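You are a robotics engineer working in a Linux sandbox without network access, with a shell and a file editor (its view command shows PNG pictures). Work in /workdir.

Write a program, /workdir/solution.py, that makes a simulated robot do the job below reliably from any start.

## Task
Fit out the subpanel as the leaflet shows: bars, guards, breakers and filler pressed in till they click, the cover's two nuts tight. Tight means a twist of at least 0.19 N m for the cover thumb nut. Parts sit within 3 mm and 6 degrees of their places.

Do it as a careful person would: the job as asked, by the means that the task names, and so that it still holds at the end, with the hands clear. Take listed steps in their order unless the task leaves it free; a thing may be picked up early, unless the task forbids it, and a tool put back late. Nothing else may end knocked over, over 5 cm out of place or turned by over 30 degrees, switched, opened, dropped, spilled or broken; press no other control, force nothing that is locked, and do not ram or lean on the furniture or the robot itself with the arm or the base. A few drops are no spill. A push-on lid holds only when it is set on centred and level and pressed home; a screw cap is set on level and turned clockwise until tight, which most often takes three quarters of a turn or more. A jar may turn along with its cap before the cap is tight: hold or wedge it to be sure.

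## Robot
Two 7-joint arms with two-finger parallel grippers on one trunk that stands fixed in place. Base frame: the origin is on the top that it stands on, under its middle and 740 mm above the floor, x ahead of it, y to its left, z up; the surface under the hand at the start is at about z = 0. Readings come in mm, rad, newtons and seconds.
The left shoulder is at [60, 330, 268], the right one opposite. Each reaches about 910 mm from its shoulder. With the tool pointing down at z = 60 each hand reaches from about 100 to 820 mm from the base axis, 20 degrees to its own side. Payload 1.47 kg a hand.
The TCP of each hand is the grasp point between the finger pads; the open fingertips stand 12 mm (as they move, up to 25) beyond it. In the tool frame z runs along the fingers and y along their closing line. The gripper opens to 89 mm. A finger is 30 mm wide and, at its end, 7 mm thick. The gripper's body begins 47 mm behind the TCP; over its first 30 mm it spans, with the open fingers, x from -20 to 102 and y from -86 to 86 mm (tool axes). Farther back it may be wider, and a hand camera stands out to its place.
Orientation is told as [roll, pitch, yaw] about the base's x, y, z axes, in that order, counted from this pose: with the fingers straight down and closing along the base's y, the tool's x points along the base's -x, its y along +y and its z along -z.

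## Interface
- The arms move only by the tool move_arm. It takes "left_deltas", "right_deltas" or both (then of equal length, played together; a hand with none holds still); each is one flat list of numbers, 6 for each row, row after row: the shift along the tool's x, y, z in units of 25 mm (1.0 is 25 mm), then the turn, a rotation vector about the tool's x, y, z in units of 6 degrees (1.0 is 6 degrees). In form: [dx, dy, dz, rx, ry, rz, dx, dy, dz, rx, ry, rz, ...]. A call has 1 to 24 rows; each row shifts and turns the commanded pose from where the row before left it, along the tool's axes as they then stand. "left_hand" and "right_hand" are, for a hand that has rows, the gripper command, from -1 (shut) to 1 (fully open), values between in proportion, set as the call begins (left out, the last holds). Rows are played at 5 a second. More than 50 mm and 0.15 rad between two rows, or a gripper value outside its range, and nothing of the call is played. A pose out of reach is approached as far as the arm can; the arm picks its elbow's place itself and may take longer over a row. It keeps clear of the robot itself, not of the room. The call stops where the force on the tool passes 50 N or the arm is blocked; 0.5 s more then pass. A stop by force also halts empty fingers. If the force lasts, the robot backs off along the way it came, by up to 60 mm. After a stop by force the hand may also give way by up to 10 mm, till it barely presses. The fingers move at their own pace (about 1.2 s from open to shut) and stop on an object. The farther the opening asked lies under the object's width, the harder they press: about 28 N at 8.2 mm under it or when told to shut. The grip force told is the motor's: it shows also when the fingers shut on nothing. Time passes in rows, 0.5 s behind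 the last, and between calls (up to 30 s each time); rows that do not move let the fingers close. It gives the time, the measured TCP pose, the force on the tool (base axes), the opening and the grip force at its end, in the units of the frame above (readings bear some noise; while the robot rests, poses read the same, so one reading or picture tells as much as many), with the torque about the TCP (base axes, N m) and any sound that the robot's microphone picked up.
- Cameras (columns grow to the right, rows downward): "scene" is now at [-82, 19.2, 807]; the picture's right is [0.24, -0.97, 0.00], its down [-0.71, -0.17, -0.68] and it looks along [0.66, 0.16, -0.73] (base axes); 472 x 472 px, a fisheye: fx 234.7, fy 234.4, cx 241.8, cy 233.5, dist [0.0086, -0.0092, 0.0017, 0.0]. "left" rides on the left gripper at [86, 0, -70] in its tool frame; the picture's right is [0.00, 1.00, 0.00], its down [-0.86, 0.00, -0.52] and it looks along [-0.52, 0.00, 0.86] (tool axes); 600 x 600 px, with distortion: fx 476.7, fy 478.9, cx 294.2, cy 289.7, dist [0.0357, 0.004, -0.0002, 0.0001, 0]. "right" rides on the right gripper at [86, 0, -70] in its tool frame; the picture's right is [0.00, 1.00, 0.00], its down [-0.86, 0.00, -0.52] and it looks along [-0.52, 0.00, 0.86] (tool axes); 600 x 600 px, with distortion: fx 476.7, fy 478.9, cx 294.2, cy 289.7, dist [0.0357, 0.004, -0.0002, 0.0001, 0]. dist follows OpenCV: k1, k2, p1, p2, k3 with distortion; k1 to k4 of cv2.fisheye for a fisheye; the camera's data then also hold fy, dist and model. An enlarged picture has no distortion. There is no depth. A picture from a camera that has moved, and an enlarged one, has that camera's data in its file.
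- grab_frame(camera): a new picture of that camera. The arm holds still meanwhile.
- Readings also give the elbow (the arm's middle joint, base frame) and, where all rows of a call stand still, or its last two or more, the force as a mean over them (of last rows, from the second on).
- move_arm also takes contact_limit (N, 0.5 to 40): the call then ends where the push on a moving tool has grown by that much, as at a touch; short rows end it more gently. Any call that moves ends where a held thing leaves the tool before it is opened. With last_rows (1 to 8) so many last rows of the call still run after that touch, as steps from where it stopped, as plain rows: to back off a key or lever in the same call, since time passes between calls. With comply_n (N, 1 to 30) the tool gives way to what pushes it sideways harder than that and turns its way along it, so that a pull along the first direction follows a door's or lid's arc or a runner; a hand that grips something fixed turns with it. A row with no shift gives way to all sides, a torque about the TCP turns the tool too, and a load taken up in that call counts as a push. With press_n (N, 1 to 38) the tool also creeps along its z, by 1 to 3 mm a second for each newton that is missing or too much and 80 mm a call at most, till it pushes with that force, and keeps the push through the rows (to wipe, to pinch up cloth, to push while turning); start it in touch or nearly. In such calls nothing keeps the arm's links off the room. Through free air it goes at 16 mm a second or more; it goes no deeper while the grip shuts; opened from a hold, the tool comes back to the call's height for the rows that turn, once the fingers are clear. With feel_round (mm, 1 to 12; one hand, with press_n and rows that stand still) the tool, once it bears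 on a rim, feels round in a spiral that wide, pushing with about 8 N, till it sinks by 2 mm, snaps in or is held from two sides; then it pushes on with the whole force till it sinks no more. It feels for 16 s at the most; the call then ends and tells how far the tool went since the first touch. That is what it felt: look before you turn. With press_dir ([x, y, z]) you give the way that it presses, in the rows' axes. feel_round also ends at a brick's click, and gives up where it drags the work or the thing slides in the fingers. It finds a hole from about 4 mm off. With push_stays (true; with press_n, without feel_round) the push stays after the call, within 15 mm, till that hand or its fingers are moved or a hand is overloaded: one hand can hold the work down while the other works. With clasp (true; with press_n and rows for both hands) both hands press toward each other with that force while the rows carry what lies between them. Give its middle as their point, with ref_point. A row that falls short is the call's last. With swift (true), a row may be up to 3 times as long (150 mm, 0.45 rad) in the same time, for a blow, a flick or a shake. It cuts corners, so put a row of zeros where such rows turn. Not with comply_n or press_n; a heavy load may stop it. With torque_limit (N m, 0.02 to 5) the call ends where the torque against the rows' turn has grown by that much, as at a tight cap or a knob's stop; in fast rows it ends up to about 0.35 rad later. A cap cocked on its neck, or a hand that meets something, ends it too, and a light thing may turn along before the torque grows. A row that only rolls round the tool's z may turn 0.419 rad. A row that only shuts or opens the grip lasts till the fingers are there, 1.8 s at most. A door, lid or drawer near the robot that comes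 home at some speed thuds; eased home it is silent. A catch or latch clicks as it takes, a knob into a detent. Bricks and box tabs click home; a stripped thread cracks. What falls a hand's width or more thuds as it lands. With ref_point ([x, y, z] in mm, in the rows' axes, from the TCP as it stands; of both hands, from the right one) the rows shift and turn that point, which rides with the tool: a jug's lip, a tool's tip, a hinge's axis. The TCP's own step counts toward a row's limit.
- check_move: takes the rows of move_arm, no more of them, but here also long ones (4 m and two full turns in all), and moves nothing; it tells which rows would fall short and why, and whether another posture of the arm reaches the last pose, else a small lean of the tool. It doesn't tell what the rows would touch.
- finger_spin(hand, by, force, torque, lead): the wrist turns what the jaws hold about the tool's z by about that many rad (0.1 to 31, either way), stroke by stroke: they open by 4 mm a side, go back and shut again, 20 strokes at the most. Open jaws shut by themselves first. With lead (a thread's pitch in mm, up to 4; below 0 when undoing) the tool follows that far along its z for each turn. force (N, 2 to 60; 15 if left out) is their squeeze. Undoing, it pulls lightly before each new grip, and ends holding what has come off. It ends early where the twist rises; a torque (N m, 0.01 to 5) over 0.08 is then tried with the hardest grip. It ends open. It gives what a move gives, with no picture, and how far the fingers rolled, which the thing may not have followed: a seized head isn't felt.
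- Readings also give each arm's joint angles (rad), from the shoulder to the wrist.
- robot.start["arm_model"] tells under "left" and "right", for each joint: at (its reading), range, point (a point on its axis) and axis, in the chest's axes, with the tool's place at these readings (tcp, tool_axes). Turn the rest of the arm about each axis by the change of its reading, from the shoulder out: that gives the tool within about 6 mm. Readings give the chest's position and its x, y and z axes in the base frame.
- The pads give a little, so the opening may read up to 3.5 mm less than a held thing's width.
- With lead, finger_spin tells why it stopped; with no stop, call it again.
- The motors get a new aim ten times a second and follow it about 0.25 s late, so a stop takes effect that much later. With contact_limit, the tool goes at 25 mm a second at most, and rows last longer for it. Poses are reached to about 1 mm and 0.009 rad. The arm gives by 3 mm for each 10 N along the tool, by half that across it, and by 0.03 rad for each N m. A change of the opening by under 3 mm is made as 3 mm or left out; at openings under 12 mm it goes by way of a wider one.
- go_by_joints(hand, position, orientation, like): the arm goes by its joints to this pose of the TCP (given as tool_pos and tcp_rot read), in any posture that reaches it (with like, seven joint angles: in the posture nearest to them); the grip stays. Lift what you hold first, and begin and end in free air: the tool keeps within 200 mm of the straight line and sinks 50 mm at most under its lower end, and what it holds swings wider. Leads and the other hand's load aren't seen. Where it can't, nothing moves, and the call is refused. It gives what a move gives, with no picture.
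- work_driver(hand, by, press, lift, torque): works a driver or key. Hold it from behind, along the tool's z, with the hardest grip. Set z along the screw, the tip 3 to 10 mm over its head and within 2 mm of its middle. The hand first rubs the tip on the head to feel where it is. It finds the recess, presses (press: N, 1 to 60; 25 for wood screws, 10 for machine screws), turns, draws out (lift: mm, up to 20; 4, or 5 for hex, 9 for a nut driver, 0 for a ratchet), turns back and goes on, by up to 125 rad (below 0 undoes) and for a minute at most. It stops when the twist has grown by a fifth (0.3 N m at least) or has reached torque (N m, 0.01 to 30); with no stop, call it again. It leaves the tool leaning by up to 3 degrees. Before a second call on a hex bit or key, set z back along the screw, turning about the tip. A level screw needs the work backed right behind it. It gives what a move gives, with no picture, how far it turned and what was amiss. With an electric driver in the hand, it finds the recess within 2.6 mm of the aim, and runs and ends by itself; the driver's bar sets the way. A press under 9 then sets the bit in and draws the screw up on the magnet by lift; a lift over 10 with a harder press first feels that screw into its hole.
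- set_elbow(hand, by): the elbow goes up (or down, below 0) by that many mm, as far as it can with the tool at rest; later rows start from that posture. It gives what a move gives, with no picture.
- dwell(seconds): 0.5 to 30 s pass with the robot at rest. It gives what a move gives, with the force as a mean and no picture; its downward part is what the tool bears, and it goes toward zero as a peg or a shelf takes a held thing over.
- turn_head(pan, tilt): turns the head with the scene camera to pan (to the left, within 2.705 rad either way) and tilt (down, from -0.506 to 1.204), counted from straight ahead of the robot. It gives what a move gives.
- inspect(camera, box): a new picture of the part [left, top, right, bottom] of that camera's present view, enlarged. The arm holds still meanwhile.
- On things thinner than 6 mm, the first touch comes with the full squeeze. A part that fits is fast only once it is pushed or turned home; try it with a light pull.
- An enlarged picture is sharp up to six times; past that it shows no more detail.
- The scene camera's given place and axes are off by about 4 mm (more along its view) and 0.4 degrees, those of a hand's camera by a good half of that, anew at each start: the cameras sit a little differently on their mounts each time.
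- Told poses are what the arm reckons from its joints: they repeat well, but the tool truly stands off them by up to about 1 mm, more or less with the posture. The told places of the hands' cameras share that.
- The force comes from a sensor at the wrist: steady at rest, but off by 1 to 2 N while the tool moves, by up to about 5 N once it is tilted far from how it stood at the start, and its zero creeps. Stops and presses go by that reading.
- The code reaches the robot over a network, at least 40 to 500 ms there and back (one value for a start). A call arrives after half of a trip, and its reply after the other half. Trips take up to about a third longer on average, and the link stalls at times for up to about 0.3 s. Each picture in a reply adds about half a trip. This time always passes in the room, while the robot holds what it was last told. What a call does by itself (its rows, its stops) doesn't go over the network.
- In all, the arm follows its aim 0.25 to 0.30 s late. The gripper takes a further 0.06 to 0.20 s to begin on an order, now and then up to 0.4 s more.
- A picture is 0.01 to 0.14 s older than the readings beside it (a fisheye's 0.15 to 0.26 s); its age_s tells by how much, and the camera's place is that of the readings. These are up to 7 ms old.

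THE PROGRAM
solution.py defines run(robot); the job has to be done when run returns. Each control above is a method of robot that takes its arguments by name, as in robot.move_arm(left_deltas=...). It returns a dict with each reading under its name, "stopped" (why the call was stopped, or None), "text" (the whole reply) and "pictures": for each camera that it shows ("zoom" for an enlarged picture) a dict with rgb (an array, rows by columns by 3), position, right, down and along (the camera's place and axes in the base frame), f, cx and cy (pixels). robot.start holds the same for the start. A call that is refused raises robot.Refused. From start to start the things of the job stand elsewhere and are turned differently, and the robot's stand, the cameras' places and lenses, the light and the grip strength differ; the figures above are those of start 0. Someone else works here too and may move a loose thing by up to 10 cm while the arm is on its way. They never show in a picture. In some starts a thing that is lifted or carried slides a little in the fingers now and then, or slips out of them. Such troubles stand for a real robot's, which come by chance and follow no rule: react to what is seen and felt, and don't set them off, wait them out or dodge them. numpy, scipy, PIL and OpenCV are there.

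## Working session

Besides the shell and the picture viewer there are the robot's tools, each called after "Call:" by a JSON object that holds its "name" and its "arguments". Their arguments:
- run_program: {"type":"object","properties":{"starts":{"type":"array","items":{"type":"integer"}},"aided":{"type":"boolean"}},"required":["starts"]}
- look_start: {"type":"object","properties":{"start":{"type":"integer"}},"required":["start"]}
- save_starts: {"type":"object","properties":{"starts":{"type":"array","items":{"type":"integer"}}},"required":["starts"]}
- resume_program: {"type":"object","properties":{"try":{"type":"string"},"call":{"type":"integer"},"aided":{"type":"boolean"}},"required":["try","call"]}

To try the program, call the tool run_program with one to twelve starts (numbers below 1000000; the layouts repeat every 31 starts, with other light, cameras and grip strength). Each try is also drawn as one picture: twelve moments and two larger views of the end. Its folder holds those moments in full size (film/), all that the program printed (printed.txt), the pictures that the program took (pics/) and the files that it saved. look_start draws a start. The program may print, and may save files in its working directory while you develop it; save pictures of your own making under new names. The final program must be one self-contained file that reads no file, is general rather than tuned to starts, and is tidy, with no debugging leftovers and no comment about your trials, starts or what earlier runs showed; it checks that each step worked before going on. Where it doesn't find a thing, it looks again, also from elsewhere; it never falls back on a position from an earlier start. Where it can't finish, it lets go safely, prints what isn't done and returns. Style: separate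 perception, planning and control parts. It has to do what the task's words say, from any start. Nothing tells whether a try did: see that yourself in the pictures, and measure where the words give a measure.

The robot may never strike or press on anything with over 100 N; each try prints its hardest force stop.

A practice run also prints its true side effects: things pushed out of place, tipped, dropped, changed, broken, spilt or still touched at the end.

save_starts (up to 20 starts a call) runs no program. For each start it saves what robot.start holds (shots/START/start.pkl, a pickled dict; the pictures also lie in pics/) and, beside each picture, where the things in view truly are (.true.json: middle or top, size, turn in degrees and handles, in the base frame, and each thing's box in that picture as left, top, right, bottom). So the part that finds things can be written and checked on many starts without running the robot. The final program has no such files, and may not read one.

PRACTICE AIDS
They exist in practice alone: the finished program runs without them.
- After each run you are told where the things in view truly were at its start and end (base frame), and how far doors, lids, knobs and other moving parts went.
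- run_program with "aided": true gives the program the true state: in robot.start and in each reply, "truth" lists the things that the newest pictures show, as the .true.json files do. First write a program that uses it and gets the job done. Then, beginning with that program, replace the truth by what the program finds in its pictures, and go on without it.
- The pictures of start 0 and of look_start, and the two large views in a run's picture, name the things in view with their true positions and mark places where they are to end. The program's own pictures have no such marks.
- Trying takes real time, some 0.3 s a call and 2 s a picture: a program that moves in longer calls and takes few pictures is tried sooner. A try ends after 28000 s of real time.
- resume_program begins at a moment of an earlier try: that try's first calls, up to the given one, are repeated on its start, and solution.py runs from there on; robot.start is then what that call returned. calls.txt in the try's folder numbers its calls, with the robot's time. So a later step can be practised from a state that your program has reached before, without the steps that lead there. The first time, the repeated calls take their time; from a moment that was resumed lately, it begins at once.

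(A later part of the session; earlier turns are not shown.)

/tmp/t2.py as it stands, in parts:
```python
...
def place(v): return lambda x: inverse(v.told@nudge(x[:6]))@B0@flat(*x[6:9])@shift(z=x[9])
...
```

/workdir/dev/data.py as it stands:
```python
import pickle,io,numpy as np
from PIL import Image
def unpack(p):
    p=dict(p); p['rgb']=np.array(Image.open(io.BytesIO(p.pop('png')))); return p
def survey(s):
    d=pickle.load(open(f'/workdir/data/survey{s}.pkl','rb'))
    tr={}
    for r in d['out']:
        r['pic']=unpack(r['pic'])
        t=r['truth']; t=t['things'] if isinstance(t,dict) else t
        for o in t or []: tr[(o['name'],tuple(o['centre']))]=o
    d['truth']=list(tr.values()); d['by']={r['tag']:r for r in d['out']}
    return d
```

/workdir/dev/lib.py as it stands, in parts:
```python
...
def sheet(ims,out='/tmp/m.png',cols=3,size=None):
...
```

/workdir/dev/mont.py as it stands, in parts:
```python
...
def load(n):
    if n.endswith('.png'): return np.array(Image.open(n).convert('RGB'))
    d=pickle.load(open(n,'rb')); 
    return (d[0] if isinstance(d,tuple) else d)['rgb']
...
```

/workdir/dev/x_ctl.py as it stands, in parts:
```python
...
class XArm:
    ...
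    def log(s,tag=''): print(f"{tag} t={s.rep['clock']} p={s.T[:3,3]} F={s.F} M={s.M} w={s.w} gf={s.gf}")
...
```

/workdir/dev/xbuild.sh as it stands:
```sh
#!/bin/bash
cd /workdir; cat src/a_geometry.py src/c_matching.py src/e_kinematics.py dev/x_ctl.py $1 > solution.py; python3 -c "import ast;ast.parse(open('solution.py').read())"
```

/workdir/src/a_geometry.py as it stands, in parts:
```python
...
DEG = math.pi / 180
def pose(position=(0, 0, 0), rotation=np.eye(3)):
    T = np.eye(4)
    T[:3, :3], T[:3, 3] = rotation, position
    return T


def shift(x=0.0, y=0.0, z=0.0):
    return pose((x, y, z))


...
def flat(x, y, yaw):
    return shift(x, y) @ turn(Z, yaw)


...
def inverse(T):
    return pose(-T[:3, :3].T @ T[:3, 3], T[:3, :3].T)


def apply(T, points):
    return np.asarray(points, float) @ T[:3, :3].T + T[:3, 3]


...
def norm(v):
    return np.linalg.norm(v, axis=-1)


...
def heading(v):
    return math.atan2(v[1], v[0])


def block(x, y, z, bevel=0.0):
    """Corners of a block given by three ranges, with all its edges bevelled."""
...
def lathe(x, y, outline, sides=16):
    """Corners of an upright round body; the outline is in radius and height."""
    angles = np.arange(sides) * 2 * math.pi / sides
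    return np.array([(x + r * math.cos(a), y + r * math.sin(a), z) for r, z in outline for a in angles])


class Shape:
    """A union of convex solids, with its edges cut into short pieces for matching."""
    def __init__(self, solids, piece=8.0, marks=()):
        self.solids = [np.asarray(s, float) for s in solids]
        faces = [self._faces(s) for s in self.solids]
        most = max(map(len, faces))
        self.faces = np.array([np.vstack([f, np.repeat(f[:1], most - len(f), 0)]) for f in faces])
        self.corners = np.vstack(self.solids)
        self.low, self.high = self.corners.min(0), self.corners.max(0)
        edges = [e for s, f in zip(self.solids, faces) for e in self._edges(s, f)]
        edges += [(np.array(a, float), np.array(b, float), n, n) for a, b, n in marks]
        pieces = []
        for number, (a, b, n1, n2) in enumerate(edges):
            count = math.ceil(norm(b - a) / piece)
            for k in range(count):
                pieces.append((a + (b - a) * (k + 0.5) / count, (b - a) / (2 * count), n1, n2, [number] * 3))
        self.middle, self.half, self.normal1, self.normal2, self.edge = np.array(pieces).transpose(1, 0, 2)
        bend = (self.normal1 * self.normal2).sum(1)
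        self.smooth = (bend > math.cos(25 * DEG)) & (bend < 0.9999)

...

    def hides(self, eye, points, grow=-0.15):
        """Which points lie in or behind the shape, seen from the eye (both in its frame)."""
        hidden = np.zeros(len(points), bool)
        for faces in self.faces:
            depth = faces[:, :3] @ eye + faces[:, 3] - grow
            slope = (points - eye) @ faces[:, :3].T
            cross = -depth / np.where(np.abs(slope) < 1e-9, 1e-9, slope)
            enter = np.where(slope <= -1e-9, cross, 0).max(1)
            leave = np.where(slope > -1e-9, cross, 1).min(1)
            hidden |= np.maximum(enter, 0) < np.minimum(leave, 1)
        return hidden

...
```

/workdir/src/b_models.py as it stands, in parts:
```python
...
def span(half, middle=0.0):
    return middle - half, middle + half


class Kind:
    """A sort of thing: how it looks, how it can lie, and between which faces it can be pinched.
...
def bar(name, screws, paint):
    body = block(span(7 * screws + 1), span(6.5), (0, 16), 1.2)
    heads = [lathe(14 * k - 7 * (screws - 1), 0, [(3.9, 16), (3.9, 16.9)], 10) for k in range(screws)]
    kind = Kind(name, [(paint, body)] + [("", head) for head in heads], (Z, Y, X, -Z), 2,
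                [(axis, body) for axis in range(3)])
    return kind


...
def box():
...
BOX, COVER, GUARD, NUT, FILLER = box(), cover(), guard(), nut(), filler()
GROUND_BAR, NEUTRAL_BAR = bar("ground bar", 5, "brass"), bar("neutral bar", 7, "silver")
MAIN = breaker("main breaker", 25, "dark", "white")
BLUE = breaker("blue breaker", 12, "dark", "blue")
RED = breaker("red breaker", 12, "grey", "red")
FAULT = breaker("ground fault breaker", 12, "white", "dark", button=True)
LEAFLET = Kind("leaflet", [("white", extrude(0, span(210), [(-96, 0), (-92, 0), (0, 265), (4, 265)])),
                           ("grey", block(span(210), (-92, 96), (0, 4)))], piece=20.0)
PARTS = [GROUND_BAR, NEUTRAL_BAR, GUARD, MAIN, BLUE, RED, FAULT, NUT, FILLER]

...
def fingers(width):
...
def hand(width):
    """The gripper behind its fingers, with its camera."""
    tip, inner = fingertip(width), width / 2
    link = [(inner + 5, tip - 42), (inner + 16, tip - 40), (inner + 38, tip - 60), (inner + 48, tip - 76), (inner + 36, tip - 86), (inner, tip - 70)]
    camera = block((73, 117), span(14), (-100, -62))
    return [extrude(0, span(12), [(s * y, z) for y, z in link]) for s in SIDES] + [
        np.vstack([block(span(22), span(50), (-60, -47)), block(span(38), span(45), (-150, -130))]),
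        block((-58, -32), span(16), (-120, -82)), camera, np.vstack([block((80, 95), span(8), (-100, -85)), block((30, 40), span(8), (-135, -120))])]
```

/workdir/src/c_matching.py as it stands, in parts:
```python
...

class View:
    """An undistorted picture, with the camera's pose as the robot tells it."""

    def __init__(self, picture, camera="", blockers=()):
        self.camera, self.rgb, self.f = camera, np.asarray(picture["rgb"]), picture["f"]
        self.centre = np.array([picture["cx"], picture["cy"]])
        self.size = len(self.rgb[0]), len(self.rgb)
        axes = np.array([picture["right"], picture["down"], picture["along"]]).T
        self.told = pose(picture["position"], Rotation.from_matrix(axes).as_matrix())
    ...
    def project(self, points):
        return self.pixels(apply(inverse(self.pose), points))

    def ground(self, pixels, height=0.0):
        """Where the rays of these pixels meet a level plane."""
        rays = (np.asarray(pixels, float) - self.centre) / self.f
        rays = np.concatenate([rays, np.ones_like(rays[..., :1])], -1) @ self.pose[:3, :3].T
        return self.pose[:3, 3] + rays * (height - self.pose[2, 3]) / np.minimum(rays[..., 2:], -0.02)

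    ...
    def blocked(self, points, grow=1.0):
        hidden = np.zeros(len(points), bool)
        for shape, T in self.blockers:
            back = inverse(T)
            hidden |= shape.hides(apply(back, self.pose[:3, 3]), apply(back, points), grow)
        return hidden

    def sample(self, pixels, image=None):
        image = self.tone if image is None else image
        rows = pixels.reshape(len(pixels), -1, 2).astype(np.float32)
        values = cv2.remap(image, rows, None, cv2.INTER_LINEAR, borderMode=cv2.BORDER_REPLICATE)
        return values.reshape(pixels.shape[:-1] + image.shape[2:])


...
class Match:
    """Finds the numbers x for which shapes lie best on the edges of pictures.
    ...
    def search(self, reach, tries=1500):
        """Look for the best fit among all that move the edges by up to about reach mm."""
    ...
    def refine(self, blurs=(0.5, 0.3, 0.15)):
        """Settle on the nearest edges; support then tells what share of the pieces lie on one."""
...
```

View /tmp/m.png

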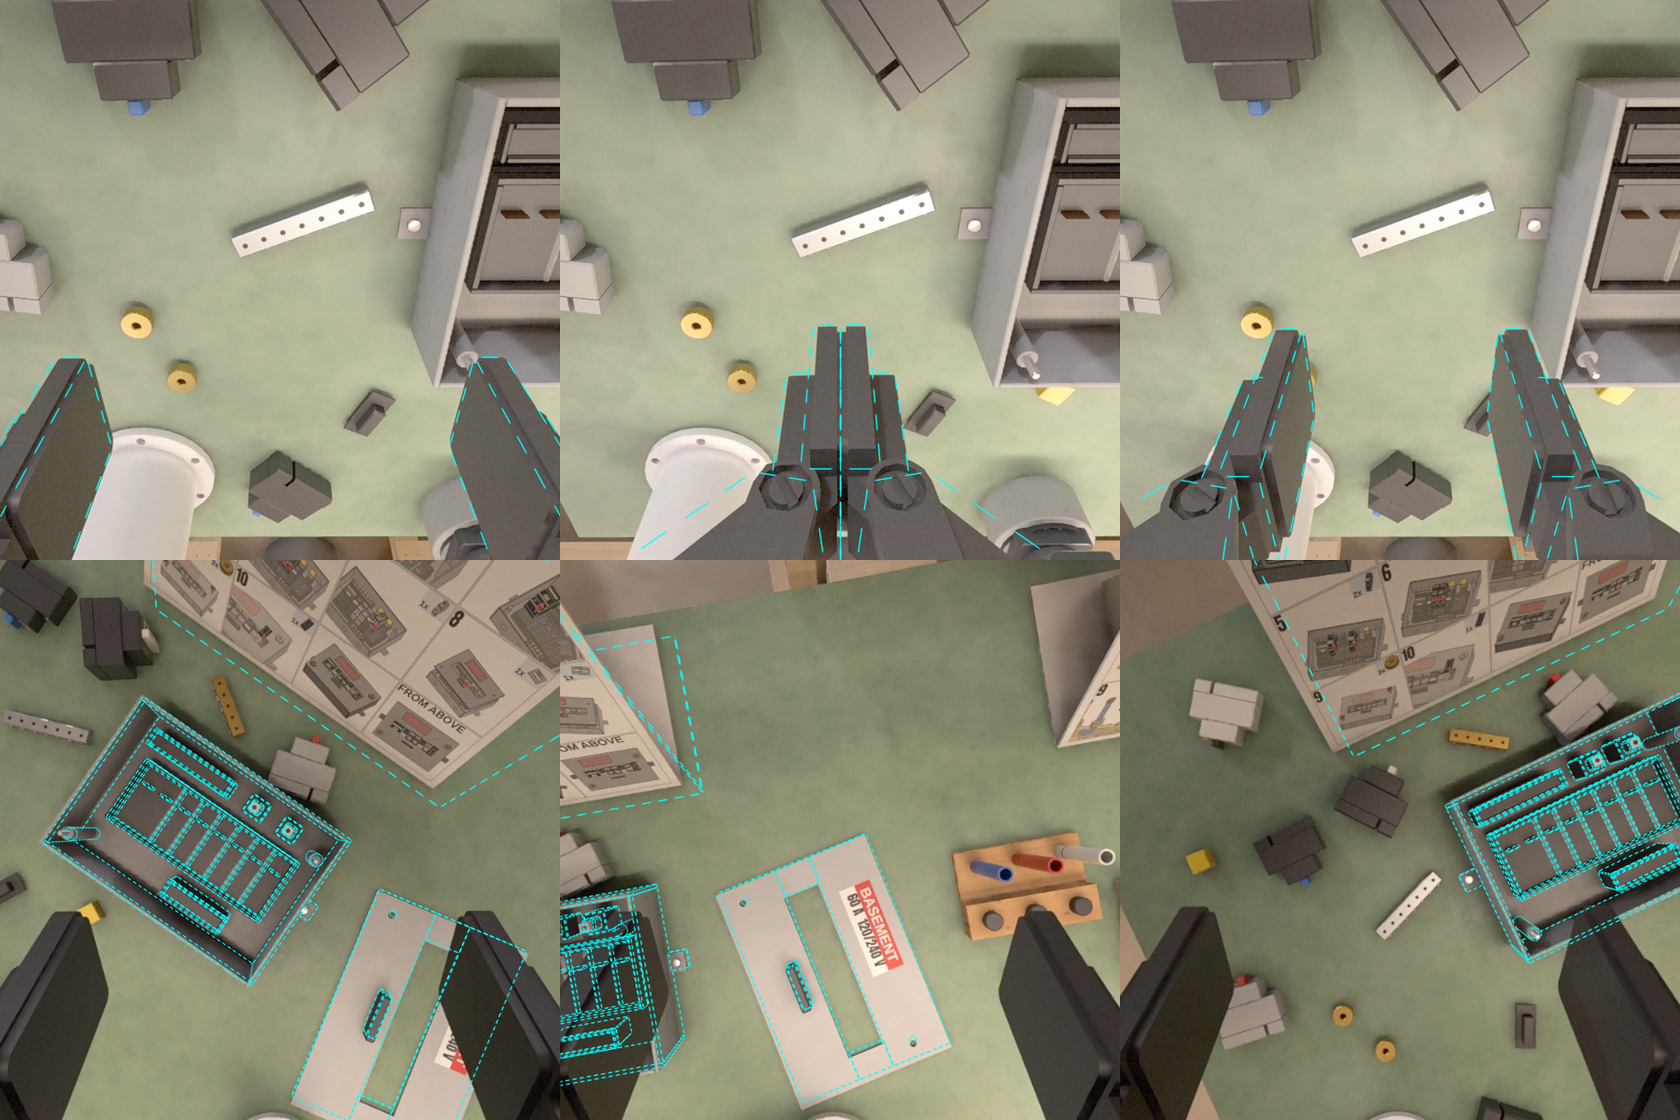

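```bash
cd /workdir; cat > /tmp/a6.py <<'E'
import sys; sys.path.insert(0,'/workdir/dev')
from lib import *
from data import survey
M=np.array([[1/3,1/3,1/3],[-.85,1,-.15],[0,1,-1]]).T
ims=[]
for s in range(0,31,2):
    d=survey(s); out=[]
    for t in ['right35','right-10','left-75','left-25','left25']:
        rgb=d['by'][t]['pic']['rgb']
        c=np.log(cv2.GaussianBlur(rgb.astype(np.float32),(0,0),0.8)+8)@M
        p=c[::4,::4].reshape(-1,3); m=np.median(p[p[:,1]>np.percentile(p[:,1],80)],0)
        for _ in range(10): m=np.median(p[(np.abs(p-m)<[1,.07,.14]).all(1)],0)
        out.append('%.2f %.2f %.2f|'%tuple(m))
        if t=='left-25' and s%4==0:
            dd=(c-m)[...,1:]/[0.085,0.17]; e=np.clip(np.linalg.norm(dd,axis=-1)-0.5,0,1)
            ims+= [rgb,cv2.cvtColor((e*255).astype('uint8'),cv2.COLOR_GRAY2RGB)]
    print(s,*out)
sheet(ims,cols=4,size=420)
E
python3 /tmp/a6.py
```

```text
0 4.52 0.11 0.36| 4.46 0.09 0.35| 4.56 0.07 0.35| 4.31 0.08 0.35| 4.24 0.07 0.34|
2 4.68 0.05 0.35| 4.64 0.05 0.35| 4.77 0.07 0.31| 4.64 0.08 0.29| 4.62 0.08 0.27|
4 4.66 0.09 0.31| 4.68 0.08 0.30| 4.74 0.08 0.33| 4.51 0.09 0.33| 4.41 0.09 0.32|
6 4.61 0.09 0.32| 4.59 0.08 0.33| 4.66 0.05 0.36| 4.61 0.06 0.36| 4.57 0.07 0.34|
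8 4.61 0.10 0.29| 4.50 0.10 0.29| 4.76 0.09 0.30| 4.78 0.09 0.29| 4.58 0.10 0.26|
10 4.62 0.10 0.25| 4.56 0.10 0.25| 4.61 0.07 0.29| 4.45 0.07 0.29| 4.38 0.07 0.27|
12 4.51 0.07 0.31| 4.55 0.07 0.31| 4.65 0.07 0.34| 4.65 0.08 0.34| 4.27 0.08 0.32|
14 4.54 0.12 0.32| 4.59 0.11 0.32| 4.58 0.08 0.36| 4.49 0.08 0.35| 4.24 0.09 0.33|
16 4.72 0.08 0.32| 4.78 0.08 0.32| 4.69 0.07 0.31| 4.67 0.08 0.30| 4.50 0.08 0.27|
18 4.79 0.08 0.32| 4.82 0.09 0.32| 4.89 0.06 0.33| 4.77 0.08 0.31| 4.77 0.08 0.30|
20 4.52 0.08 0.30| 4.43 0.08 0.29| 4.79 0.08 0.30| 4.75 0.08 0.31| 4.49 0.09 0.28|
22 4.43 0.11 0.32| 4.45 0.11 0.33| 4.36 0.08 0.33| 4.42 0.10 0.31| 4.33 0.10 0.31|
24 4.64 0.09 0.32| 4.63 0.10 0.32| 4.54 0.09 0.32| 4.42 0.09 0.32| 4.43 0.10 0.28|
26 4.53 0.08 0.34| 4.51 0.08 0.34| 4.61 0.08 0.33| 4.65 0.09 0.33| 4.43 0.09 0.30|
28 4.57 0.10 0.30| 4.62 0.10 0.30| 4.50 0.13 0.26| 4.52 0.14 0.24| 4.45 0.14 0.23|
30 4.67 0.09 0.30| 4.64 0.09 0.30| 4.59 0.05 0.33| 4.36 0.06 0.32| 4.44 0.06 0.30|
```

View /tmp/m.png

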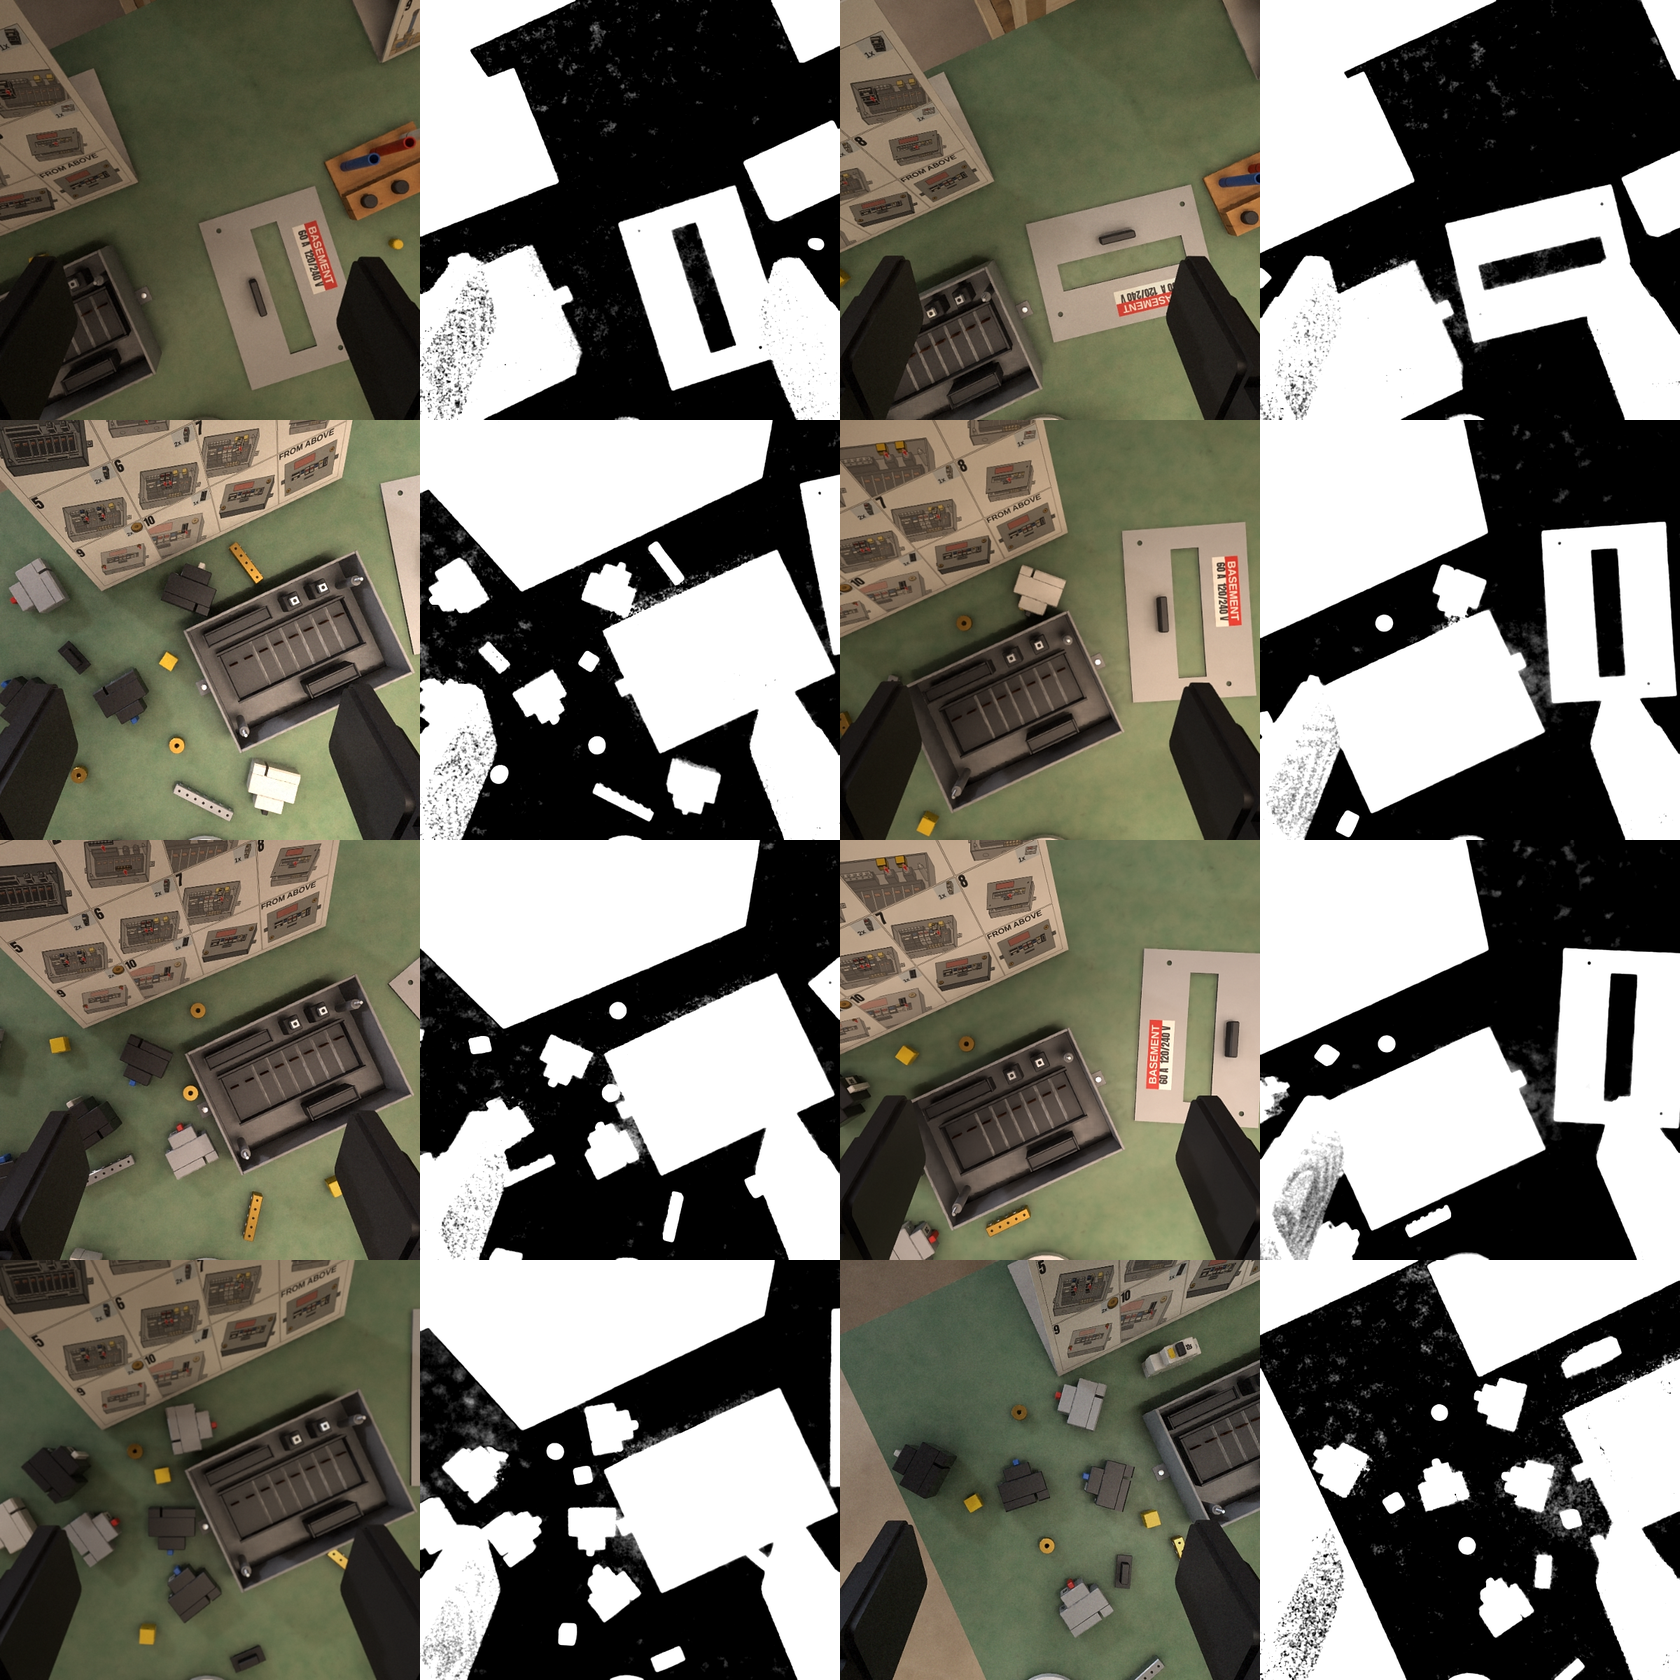

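```bash
cd /workdir; python3 - <<'E'
import re
p='src/a_geometry.py'; s=open(p).read()
s=s.replace('''        self.middle, self.half, self.normal1, self.normal2, self.edge = np.array(pieces).transpose(1, 0, 2)
''','''        pieces = np.array(pieces)
        middle, _, n1, n2, _ = pieces.transpose(1, 0, 2)
        seam = (self.holds(middle + 0.2 * (n1 - n2)) | self.holds(middle + 0.2 * (n2 - n1))) & ~self.holds(middle + 0.2 * (n1 + n2))
        self.middle, self.half, self.normal1, self.normal2, self.edge = pieces[~seam | (norm(n1 - n2) < 1e-6)].transpose(1, 0, 2)
''')
s=s.replace('''    def hides(self, eye''','''    def holds(self, points, grow=0.0):
        """Which points lie in the shape."""
        inside = np.zeros(points.shape[:-1], bool)
        for faces in self.faces:
            inside |= (points @ faces[:, :3].T + faces[:, 3] < grow).all(-1)
        return inside

    def hides(self, eye''')
open(p,'w').write(s)
p='src/b_models.py'; s=open(p).read()
s=s.replace("(inner + 16, tip - 40), (inner + 38, tip - 60), (inner + 48, tip - 76)","(inner + 16, tip - 42), (inner + 38, tip - 65), (inner + 48, tip - 76)")
s=s.replace('''    kind = Kind(name, [(paint, body)] + [("", head) for head in heads], (Z, Y, X, -Z), 2,
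                [(axis, body) for axis in range(3)])
    return kind
''','''    return Kind(name, [(paint, solid) for solid in [body] + heads], (Z, Y, X, -Z), 2, [(axis, body) for axis in range(3)])
''')
s=s.replace("[(-96, 0), (-92, 0), (0, 265), (4, 265)]","[(-96, 0), (-92, 0), (0, 265), (4, 265)]")
open(p,'w').write(s)
p='src/c_matching.py'; s=open(p).read()
s=s.replace('''    def sample(self, pixels''','''    def outline(self, solids, T, grow=0):
        """The pixels that these solids cover, and so many more all round."""
        mask = np.zeros(self.size[::-1], np.uint8)
        for solid in solids:
            fill(mask, self.project(apply(T, solid)))
        return widen(mask, grow) > 0

    def sample(self, pixels''')
s=s.replace('''class View:''','''def fill(image, points, value=1):
    """Paints the convex hull of these points."""
    cv2.fillConvexPoly(image, cv2.convexHull(np.rint(np.clip(points, -3e4, 3e4) * 8).astype(np.int32)), value, shift=3)


def widen(image, by):
    """Spreads the highest values of an image by so many pixels; below 0, the lowest."""
    size = 2 * round(abs(by)) + 1
    disc = cv2.getStructuringElement(cv2.MORPH_ELLIPSE, (size, size))
    return (cv2.dilate if by > 0 else cv2.erode)(image.astype(np.uint8) if image.dtype == bool else image, disc)


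class View:''')
open(p,'w').write(s)
E
cat > src/d_scene.py <<'E'


# =============================================================================
# Perception, part 2: which things lie where on the mat
# =============================================================================

TINTS = np.array([[1 / 3, 1 / 3, 1 / 3], [-0.85, 1, -0.15], [0, 1, -1]], np.float32).T  # lightness, green, yellow

# How each paint differs from the mat beside it, and by how much that varies, in the tints above
PAINTS = {
    "dark": ((-0.7, -0.17, -0.25), (0.35, 0.1, 0.15)),
    "steel": ((-0.5, -0.17, -0.25), (0.5, 0.1, 0.15)),
    "grey": ((0.2, -0.17, -0.2), (0.3, 0.1, 0.15)),
    "white": ((0.5, -0.17, -0.2), (0.35, 0.1, 0.15)),
    "silver": ((0.3, -0.17, -0.2), (0.6, 0.1, 0.15)),
    "brass": ((0.0, -0.4, 0.6), (0.5, 0.15, 0.3)),
    "yellow": ((0.0, -0.3, 1.0), (0.5, 0.15, 0.3)),
    "blue": ((-0.1, 0.2, -0.7), (0.5, 0.2, 0.25)),
    "red": ((-0.3, -1.0, -0.2), (0.5, 0.3, 0.25)),
}


def paint_cost(paint, colour):
    middle, spread = PAINTS[paint]
    return float((((colour - middle) / spread) ** 2).sum())


class Thing:
    def __init__(self, kind, T, loose=True):
        self.kind, self.pose, self.loose = kind, T, loose

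    @property
    def middle(self):
        return apply(self.pose, self.kind.middle)


class Finder:
    """Explains what a picture shows against the mat, by the outlines, edges and colours of things."""

    def __init__(self, view, mat):
        self.view = view
        colour = np.log(cv2.GaussianBlur(view.rgb.astype(np.float32), (0, 0), 0.8) + 8) @ TINTS
        some = colour[::4, ::4].reshape(-1, 3)
        for _ in range(5):
            alike = (np.abs(some - mat) < (9, 0.07, 0.14)).all(1)
            if alike.mean() > 0.15:
                mat = np.median(some[alike], 0)
        self.mat, self.colour = mat, colour - mat
        self.bare = np.hypot(self.colour[..., 1] / 0.085, self.colour[..., 2] / 0.17) < 1
        self.filled = np.where(self.bare, -1, 1).astype(np.float32)  # 1: a thing, -1: the mat, 0: can't tell
        for shape, T in view.blockers:
            self.filled[view.outline(shape.solids, T, 5)] = 0
        self.bare &= self.filled < 0

    def scale(self, point):
        """Pixels for each mm at this point."""
        return self.view.f / max(apply(inverse(self.view.pose), point)[2], 50)

    def explain(self, thing, margin=3.0):
        covered = self.view.outline(thing.kind.shape.solids, thing.pose, 1 + margin * self.scale(thing.middle))
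        self.filled[covered & (self.filled > 0)] = 0

    def guesses(self, kind, at, rests=None):
        """(score, pose) of the ways in which such a thing near this pixel would fill its outline best."""
        view, found = self.view, []
        cell = max(1.3, kind.radius / 30) * self.scale(view.ground(at, kind.middle[2]))
        half = 50 if kind.radius > 39 else round(kind.radius * 1.3)
        grid = np.mgrid[-2 * half:2 * half + 1, -2 * half:2 * half + 1].T * cell + at
        soft = cv2.blur(self.filled, (math.ceil(cell),) * 2)
        window = view.sample(grid, soft) * view.inside(grid, 0).astype(np.float32)
        for rest in rests or kind.rests:
            height = apply(rest, kind.middle)[2]
            spot, scores, poses = view.ground(at, height), [], []
            sector = 2 * math.pi / (kind.repeat if abs(rest[2, 2]) > 0.9 else min(kind.repeat, 2) if kind.repeat > 4 else 1)
            for yaw in np.arange(0, sector - 1e-3, 10 * DEG):
                inside = np.zeros((2 * half + 1,) * 2, np.uint8)
                for solid in kind.shape.solids[:8]:
                    fill(inside, (view.project(apply(flat(*spot[:2], yaw) @ rest, solid)) - at) / cell + half)
                kernel = (1.5 * inside - 0.5 * widen(inside, 3)).astype(np.float32)
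                _, score, _, where = cv2.minMaxLoc(cv2.matchTemplate(window, kernel / np.abs(kernel).sum(), cv2.TM_CCORR))
                scores.append(score)
                poses.append(flat(*view.ground(at + (np.array(where) - half) * cell, height)[:2], yaw) @ rest)
            peaks = np.nonzero((scores >= np.roll(scores, 1)) & (scores >= np.roll(scores, -1)))[0]
            found += sorted(((scores[k], poses[k]) for k in peaks), key=lambda guess: -guess[0])[:2]
        return found

    def shares(self, kind, T):
        """What share of a thing's outline shows something, shows the mat, and spills over its border."""
        view, scale = self.view, self.scale(apply(T, kind.middle))
        inside = view.outline(kind.shape.solids, T)
        core = widen(inside, -1 - 0.7 * scale) > 0
        ring = (widen(inside, 2 + 3.5 * scale) > 0) & (widen(inside, 1 + 1.2 * scale) == 0)
        in_view = view.inside(view.project(apply(T, kind.shape.middle))).mean()
        if not core.any() or not ring.any():
            return 0.0, 0.0, 0.0
        return in_view * (self.filled[core] > 0).mean(), self.bare[core].mean(), (self.filled[ring] > 0).mean()

    def colours(self, kind, T):
        """The colour that each paint of a thing shows, against the mat round it."""
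        view = self.view
        labels = np.zeros(view.size[::-1], np.uint8)
        far = [-norm(apply(T, solid.mean(0)) - view.pose[:3, 3]) for solid in kind.shape.solids]
        for k in np.argsort(far):
            fill(labels, view.project(apply(T, kind.shape.solids[k])), 1 + kind.paints.index(kind.paints[k]))
        near = (widen(labels, 12) > 0) & self.bare
        light = np.percentile(self.colour[near, 0], 70) if near.any() else 0.0
        areas = {paint: (widen(labels == 1 + kind.paints.index(paint), -1) > 0) & (self.filled != 0) for paint in set(kind.paints)}
        return {paint: np.median(self.colour[area], 0) - (light, 0, 0) for paint, area in areas.items() if area.sum() >= 6}

    def rate(self, kind, T, reach):
        """Fits a thing that rests on the table near this pose; gives (merit, thing)."""
        T, match = fit_on_table([self.view], kind, T, reach)
        shown, bare, spill = self.shares(kind, T)
        costs = [paint_cost(paint, colour) for paint, colour in self.colours(kind, T).items()]
        merit = match.support - 2 * bare - 0.7 * spill - 0.03 * min(sum(costs), 20) - 2 * max(0, 0.7 - shown)
        return merit, Thing(kind, T)

    def identify(self, at, kinds, most=6):
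        """(merit, thing) for the likeliest things at this pixel, the best first."""
        at = np.array(at, float)
        around = tuple(slice(max(0, int(k) - 3), int(k) + 4) for k in at[::-1])
        colour = np.median(self.colour[around], (0, 1)) * (0, 1, 1)
        guesses = [(score, kind, T) for kind in kinds if min(paint_cost(p, colour + (PAINTS[p][0][0], 0, 0)) for p in kind.paints) < 16
                   for score, T in self.guesses(kind, at)]
        guesses = [(score - 0.01 * min(20, sum(paint_cost(*shown) for shown in self.colours(kind, T).items())), kind, T)
                   for score, kind, T in sorted(guesses, key=lambda guess: -guess[0])[:4 * most] if score > 0.4]
        guesses.sort(key=lambda guess: -guess[0])
        rated = [self.rate(kind, T, 4) for score, kind, T in guesses[:most] if score > guesses[0][0] - 0.15]
        return sorted(rated, key=lambda entry: -entry[0])


def fit_on_table(views, kind, T, reach=0.0):
    """The pose, slid and turned on the table, in which a thing lies best on the pictures' edges."""
    middle = apply(T, kind.middle)
    start = shift(-middle[0], -middle[1]) @ T

    def placed(x):
        return flat(middle[0] + x[0], middle[1] + x[1], x[2]) @ start
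    size = max(reach, 2.0)
    match = Match([(view, kind.shape, lambda x, back=inverse(view.pose): back @ placed(x)) for view in views],
                  (size, size, size / kind.radius if kind.repeat < 24 or abs(T[2, 2]) < 0.9 else 1e-4))
    if reach:
        match.search(reach, 500)
    return placed(match.refine().x), match
E
cat > /tmp/a7.py <<'E'
import sys; sys.path.insert(0,'/workdir/dev')
from lib import *
from data import survey
CAM=pose((86,0,-70),np.array([[0,1,0],[-.856,0,-.517],[-.517,0,.856]]).T)
NAMES={'neutral bar':NEUTRAL_BAR,'ground bar':GROUND_BAR,'lug guard':GUARD,'main breaker':MAIN,'blue-handled breaker':BLUE,'red-handled breaker':RED,'ground fault breaker':FAULT,'filler plate':FILLER,'cover thumb nut':NUT}
OPEN=Shape(fingers(89)+hand(89)[:2])
rows=[]
for s in range(int(sys.argv[1]),31,2):
    d=survey(s)
    for t in ['right35','left-75','left-25','left25','left65']:
        v=View(d['by'][t]['pic']); v.blockers=[(OPEN,v.told@inverse(CAM))]
        f=Finder(v,np.array([4.5,.09,.31]))
        for o in d['truth']:
            if o['name'] not in NAMES: continue
            k=NAMES[o['name']]; c=np.array(o['centre']); at=v.project(c)
            if not v.inside(at,35) or v.blocked(c[None],12)[0] or f.filled[int(at[1]),int(at[0])]==0: continue
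            r=f.identify(at,[k],3)
            if not r: continue
            m,th=r[0]
            if norm(th.middle-c)>9 : continue
            for p,col in f.colours(k,th.pose).items(): rows.append((k.name,p,m,col))
pickle.dump(rows,open(f'/tmp/col{sys.argv[1]}.pkl','wb'))
E
export OMP_NUM_THREADS=1 OPENBLAS_NUM_THREADS=1; time (python3 /tmp/a7.py 0 & python3 /tmp/a7.py 1; wait)
cat > /tmp/a8.py <<'E'
import pickle,numpy as np
np.set_printoptions(precision=2,suppress=True,linewidth=200)
rows=sum([pickle.load(open(f'/tmp/col{i}.pkl','rb')) for i in (0,1)],[])
for k in sorted({r[:2] for r in rows}):
    c=np.array([r[3] for r in rows if r[:2]==k]); m=np.array([r[2] for r in rows if r[:2]==k])
    print(k,len(c),'med',np.median(c,0),'sd',c.std(0),'lo',np.percentile(c,2,0),'hi',np.percentile(c,98,0),'merit',np.percentile(m,[5,50]))
E
python3 /tmp/a8.py
```

```text
('blue breaker', 'blue') 65 med [-0.04  0.1  -0.7 ] sd [0.12 0.07 0.07] lo [-0.36 -0.05 -0.76] hi [ 0.12  0.18 -0.51] merit [0.26 0.44]
('blue breaker', 'dark') 65 med [-0.51 -0.18 -0.21] sd [0.16 0.01 0.02] lo [-0.67 -0.2  -0.27] hi [-0.12 -0.16 -0.17] merit [0.26 0.44]
('filler', 'dark') 44 med [-0.63 -0.18 -0.19] sd [0.15 0.01 0.02] lo [-0.84 -0.19 -0.25] hi [-0.31 -0.15 -0.17] merit [0.5  0.59]
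('ground bar', 'brass') 42 med [-0.01 -0.26  0.5 ] sd [0.22 0.03 0.04] lo [-0.33 -0.27  0.36] hi [ 0.54 -0.17  0.53] merit [0.43 0.56]
('ground fault breaker', 'dark') 46 med [-0.59 -0.16 -0.15] sd [0.17 0.03 0.05] lo [-0.81 -0.2  -0.22] hi [-0.17 -0.08 -0.03] merit [0.17 0.35]
('ground fault breaker', 'white') 46 med [ 0.73 -0.17 -0.18] sd [0.09 0.02 0.02] lo [ 0.52 -0.18 -0.22] hi [ 0.83 -0.1  -0.15] merit [0.17 0.35]
('ground fault breaker', 'yellow') 10 med [-0.33 -0.16  0.51] sd [0.29 0.01 0.17] lo [-0.44 -0.18  0.29] hi [ 0.31 -0.14  0.8 ] merit [0.13 0.26]
('guard', 'yellow') 81 med [ 0.25 -0.13  0.92] sd [0.07 0.02 0.19] lo [ 0.13 -0.17  0.51] hi [ 0.38 -0.09  1.14] merit [0.43 0.57]
('main breaker', 'dark') 28 med [-0.56 -0.18 -0.21] sd [0.13 0.01 0.02] lo [-0.7  -0.19 -0.25] hi [-0.27 -0.16 -0.19] merit [0.19 0.37]
('main breaker', 'white') 28 med [ 0.53 -0.16 -0.16] sd [0.21 0.01 0.03] lo [ 0.08 -0.17 -0.21] hi [ 0.77 -0.14 -0.11] merit [0.19 0.37]
('neutral bar', 'silver') 35 med [ 0.55 -0.16 -0.21] sd [0.2  0.01 0.02] lo [ 0.08 -0.17 -0.26] hi [ 0.78 -0.1  -0.19] merit [0.42 0.55]
('nut', 'brass') 88 med [ 0.1  -0.25  0.51] sd [0.28 0.05 0.1 ] lo [-0.36 -0.28  0.22] hi [ 0.59 -0.1   0.56] merit [0.29 0.5 ]
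('red breaker', 'grey') 82 med [ 0.47 -0.16 -0.21] sd [0.06 0.01 0.01] lo [ 0.34 -0.17 -0.25] hi [ 0.6  -0.15 -0.19] merit [0.18 0.44]
('red breaker', 'red') 82 med [-0.24 -0.9  -0.1 ] sd [0.15 0.12 0.04] lo [-0.57 -1.01 -0.18] hi [ 0.05 -0.64 -0.02] merit [0.18 0.44]
real	1m33.267s
user	2m55.812s
sys	0m0.574s
```

```bash
cd /workdir; python3 - <<'E'
p='src/d_scene.py'; s=open(p).read()
a=s.index('PAINTS = {'); b=s.index('def paint_cost')
s=s[:a]+'''PAINTS = {
    "dark": ((-0.55, -0.17, -0.19), (0.25, 0.05, 0.08)),
    "steel": ((-0.4, -0.17, -0.2), (0.4, 0.05, 0.08)),
    "grey": ((0.45, -0.16, -0.21), (0.2, 0.05, 0.07)),
    "white": ((0.62, -0.16, -0.17), (0.25, 0.05, 0.07)),
    "silver": ((0.45, -0.14, -0.19), (0.4, 0.07, 0.08)),
    "brass": ((0.05, -0.24, 0.47), (0.4, 0.07, 0.14)),
    "yellow": ((0.1, -0.14, 0.85), (0.35, 0.06, 0.27)),
    "blue": ((-0.1, 0.08, -0.66), (0.3, 0.12, 0.15)),
    "red": ((-0.25, -0.85, -0.1), (0.3, 0.2, 0.1)),
}
MAT = np.array([4.5, 0.09, 0.31])  # roughly: each camera's own figure is found from here


'''+s[b:]
s=s.replace("return in_view * (self.filled[core] > 0).mean(), self.bare[core].mean(), (self.filled[ring] > 0).mean()",
"return in_view * (self.filled[core] > 0).mean(), in_view * self.bare[core].mean(), (self.filled[ring] > 0).mean()")
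s+='''

CELL = 2.0
CORNER = np.array([-200.0, -900.0])
CELLS = np.mgrid[:500, :1000].transpose(1, 2, 0) * CELL + CORNER  # the x and y of each cell of the maps


def cells(points):
    """The index into the maps of the cells under these points."""
    index = np.rint((np.asarray(points)[..., :2] - CORNER) / CELL).astype(int)
    return np.clip(index[..., 0], 0, 499), np.clip(index[..., 1], 0, 999)


def stamp(grid, points, value=1):
    fill(grid, ((np.asarray(points)[:, :2] - CORNER) / CELL)[:, ::-1], value)


def blobs(mask):
    """(area in square mm, mask) of each connected patch of a map."""
    count, labels, stats, _ = cv2.connectedComponentsWithStats(mask.astype(np.uint8))
    return [(stats[k, cv2.CC_STAT_AREA] * CELL ** 2, labels == k) for k in range(1, count)]


class World:
    """What is known of the table: its things, where the mat was seen, and what is there but unexplained."""

    def __init__(self, columns):
        self.things, self.box, self.mats = list(columns), None, {}
        self.clear, self.strange, self.table = np.zeros((3,) + CELLS.shape[:2], bool)

    def of_kind(self, kind):
        return [thing for thing in self.things if thing.kind is kind and thing.loose]

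    def read(self, view):
        """Notes where a picture shows the mat, and gives its finder."""
        finder = Finder(view, self.mats.get(view.camera, MAT))
        self.mats[view.camera] = finder.mat
        self.clear |= self._spread(view, finder.bare) > 0.9
        solid = [patch for area, patch in blobs(widen(self.clear, -5)) if area > 6000]
        if solid:
            table = np.zeros(self.table.shape, np.uint8)
            stamp(table, CELLS[np.any(solid, 0)])
            self.table = widen(table, 5) > 0
        return finder

    @staticmethod
    def _spread(view, image):
        """An image of the picture's size, laid out on the table."""
        pixels = view.project(np.dstack([CELLS, np.zeros(CELLS.shape[:2])]))
        return view.sample(pixels, image.astype(np.float32)) * view.inside(pixels)

    def prepare(self, finder, but=None):
        """Leaves in a finder only what is on the table and is not a known thing; gives each pixel's place."""
        view = finder.view
        ground = view.ground(np.mgrid[:view.size[0], :view.size[1]].T)
        finder.filled[~self.table[cells(ground)]] = 0
        for thing in self.things:
            if thing is not but:
                finder.explain(thing, 3 if thing.kind in PARTS + [BOX, COVER] else 12)
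        return ground

    def _seeds(self, finder, ground, thinnest, area=True):
        """(pixel, radius in mm) of the thickest unexplained patches, one after the other."""
        view = finder.view
        size = ((ground - view.pose[:3, 3]) @ view.pose[:3, 2]) / view.f
        todo = (area & (size < 2.5)).astype(np.uint8)
        for _ in range(40):
            todo[finder.filled <= 0] = 0
            depth = cv2.distanceTransform(np.pad(todo, 1), cv2.DIST_L2, 3)[1:-1, 1:-1]
            _, radius, _, at = cv2.minMaxLoc((depth * size).astype(np.float32))
            if radius < thinnest:
                return
            yield np.array(at, float), radius
            cv2.circle(todo, at, round(max(1.6 * radius, 14) / size[at[::-1]]), 0, -1)

    def find_large(self, kind, finders, near=None):
        """Looks for the box, the cover or the leaflet in several pictures; adds it if it is found."""
        guesses = []
        for finder in finders:
            ground = self.prepare(finder)
            seeds = [at for at, _ in itertools.islice(self._seeds(finder, ground, 25), 6)] if near is None else [finder.view.project(near)]
            for at in seeds:
                if finder.view.inside(at, -150):
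                    guesses += [(score, T, finder) for score, T in finder.guesses(kind, at)[:1]]
        views, best = [finder.view for finder in finders], (0.3, None)
        for _, T, finder in sorted(guesses, key=lambda guess: -guess[0])[:4]:
            for _, again in finder.guesses(kind, finder.view.project(apply(T, kind.middle))):
                again, _ = fit_on_table([finder.view], kind, again, 15)
                again, match = fit_on_table(views, kind, again, 4)
                best = max(best, (match.support - finder.shares(kind, again)[1], again), key=lambda entry: entry[0])
        if best[1] is not None:
            self.things.append(Thing(kind, best[1], loose=kind is COVER))
            return self.things[-1]
        return None

    def station(self, points):
        """Which points lie where this job's parts belong: beside the box and not at the next job."""
        return apply(inverse(self.box.pose), points)[..., 0] < 380

    def update(self, finder):
        """Forgets the things that a picture shows to be gone, and adds those that it shows anew."""
        self.things = [thing for thing in self.things if not thing.loose or finder.shares(thing.kind, thing.pose)[1] < 0.3]
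        ground = self.prepare(finder)
        for at, radius in self._seeds(finder, ground, 4, self.station(ground)):
            rated = finder.identify(at, PARTS) if radius < 50 else []
            if rated and rated[0][0] > 0.1:
                self.things.append(rated[0][1])
                finder.explain(rated[0][1])
        hidden = np.zeros(finder.bare.shape, bool)
        for shape, T in finder.view.blockers:
            hidden |= finder.view.outline(shape.solids, T, 6)
        shown = self._spread(finder.view, ~hidden) > 0.9
        self.strange[shown] = (widen(widen(self._spread(finder.view, finder.filled) > 0.9, -2), 2) > 0)[shown]
'''
open(p,'w').write(s)
p='src/b_models.py'; s=open(p).read()
s=s.replace('''PARTS = [''','''COLUMN = Kind("arm's foot", [("white", lathe(0, 0, [(64, 0), (64, 12)])), ("white", lathe(0, 0, [(50, 12), (50, 330)])),
                             ("white", block((-112, -50), span(22), (15, 70)))], piece=50.0)
MAST = Kind("mast", [("dark", lathe(0, 0, [(60, 0), (60, 800)]))], piece=100.0)
PARTS = [''')
open(p,'w').write(s)
E
cat > dev/t_detect.py <<'E'
import sys; sys.path.insert(0,'/workdir/dev')
from lib import *
from data import survey
CAM=pose((86,0,-70),np.array([[0,1,0],[-.856,0,-.517],[-.517,0,.856]]).T)
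NAMES={'neutral bar':NEUTRAL_BAR,'ground bar':GROUND_BAR,'lug guard':GUARD,'main breaker':MAIN,'blue-handled breaker':BLUE,'red-handled breaker':RED,'ground fault breaker':FAULT,'filler plate':FILLER,'cover thumb nut':NUT,'subpanel cover':COVER}
OPEN=Shape(fingers(89)+hand(89)[:2])
def build(s):
    d=survey(s); w=World([Thing(COLUMN,shift(60,330),False),Thing(COLUMN,shift(60,-330),False),Thing(MAST,shift(),False)]); fs=[]
    for t in ['right35','right-10','left-75','left-25','left25','left65','left105']:
        v=View(d['by'][t]['pic'],t[0]); v.blockers=[(OPEN,v.told@inverse(CAM))]; fs.append(w.read(v))
    w.box=w.find_large(BOX,fs); leaf=w.find_large(LEAFLET,fs,apply(w.box.pose,(0,300,130))); cov=w.find_large(COVER,fs)
    for f in fs: w.update(f)
    return d,w,fs,leaf
def draw(w):
    im=np.zeros(w.clear.shape+(3,),np.uint8); im[w.table]=(70,70,70); im[w.clear]=(60,120,60); im[w.strange]=(255,0,0)
    for th in w.things:
        for so in th.kind.shape.solids: stamp(im,apply(th.pose,so),(255,255,0) if th.loose else (150,150,255))
    return im[::-1,::-1].copy()
if __name__=='__main__':
  for s in map(int,sys.argv[1:]):
    t0=time.time(); d,w,fs,leaf=build(s); out=[]; used=[]
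    for o in d['truth']:
        if o['name'] not in NAMES: continue
        c=np.array(o['centre']); th=min(w.things,key=lambda t:norm(t.middle[:2]-c[:2])); e=th.middle-c
        if norm(e[:2])>30: out.append('MISS %s %s'%(o['name'],c)); continue
        used.append(th)
        if th.kind is not NAMES[o['name']] or abs(e[2])>1.2 or norm(e)>7: out.append('BAD %s as %s %s'%(o['name'],th.kind.name,e))
    out+=['EXTRA %s %s'%(t.kind.name,t.middle) for t in w.things if t.loose and t not in used]
    B=w.box.pose; print(s,'%.0fs'%(time.time()-t0),'box %.0f %.0f %.1f'%(*B[:2,3],heading(B[:,0])/DEG),'leaf',leaf and '%.0f %.0f %.0f'%(*leaf.pose[:2,3],heading(leaf.pose[:,0])/DEG),*out,flush=True)
    pickle.dump(([(t.kind.name,t.pose,t.loose) for t in w.things],w.clear,w.strange,w.table),open(f'/workdir/data/world{s}.pkl','wb')); cv2.imwrite(f'/tmp/w{s}.png',draw(w)[...,::-1])
E
export OMP_NUM_THREADS=1 OPENBLAS_NUM_THREADS=1; time (python3 dev/t_detect.py 0 2 4 & python3 dev/t_detect.py 1 3 5; wait)
```

```text
1 66s box 331 358 -90.5 leaf 625 370 89 BAD cover thumb nut as nut [0.18 0.5  4.  ] BAD cover thumb nut as nut [-1.49  2.72  4.  ] EXTRA neutral bar [663.02 600.17   8.45]
0 136s box 331 461 -90.2 leaf 608 450 86 MISS neutral bar [523. 906.   7.] BAD main breaker as main breaker [5.04 6.79 0.  ] BAD cover thumb nut as nut [1.46 4.99 4.  ] EXTRA neutral bar [627.45 697.27   8.45]
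3 91s box 329 -41 -90.1 leaf 634 -23 90 BAD neutral bar as neutral bar [-2.86 10.39 -0.5 ] MISS blue-handled breaker [ 39. 200.  12.] BAD filler plate as filler [-6.01  3.68  0.  ] BAD cover thumb nut as nut [-1.16  5.22  4.  ] BAD cover thumb nut as nut [0.37 0.48 4.  ]
5 57s box 329 261 -90.0 leaf 635 265 90 BAD cover thumb nut as nut [1.47 6.22 4.  ] BAD cover thumb nut as nut [-1.64  4.62  4.  ]
2 122s box 326 9 -90.1 leaf None BAD neutral bar as neutral bar [ 3.28 -0.63  1.45] MISS ground bar [25. 98.  7.] BAD red-handled breaker as red breaker [  5.86 -14.36  24.  ] BAD cover thumb nut as nut [-1.67  0.31  4.  ] BAD cover thumb nut as nut [-3.65  2.94  4.  ] EXTRA neutral bar [457.63 492.52  50.  ] EXTRA neutral bar [433.63 512.48  50.  ]
4 80s box 279 413 -90.1 leaf 586 428 90 BAD neutral bar as neutral bar [-6.1  -4.79 -0.5 ] BAD cover thumb nut as nut [-2.47  2.97  4.  ] BAD cover thumb nut as nut [-0.91  4.85  4.  ]
real	5m39.782s
user	9m1.370s
sys	0m4.764s
```

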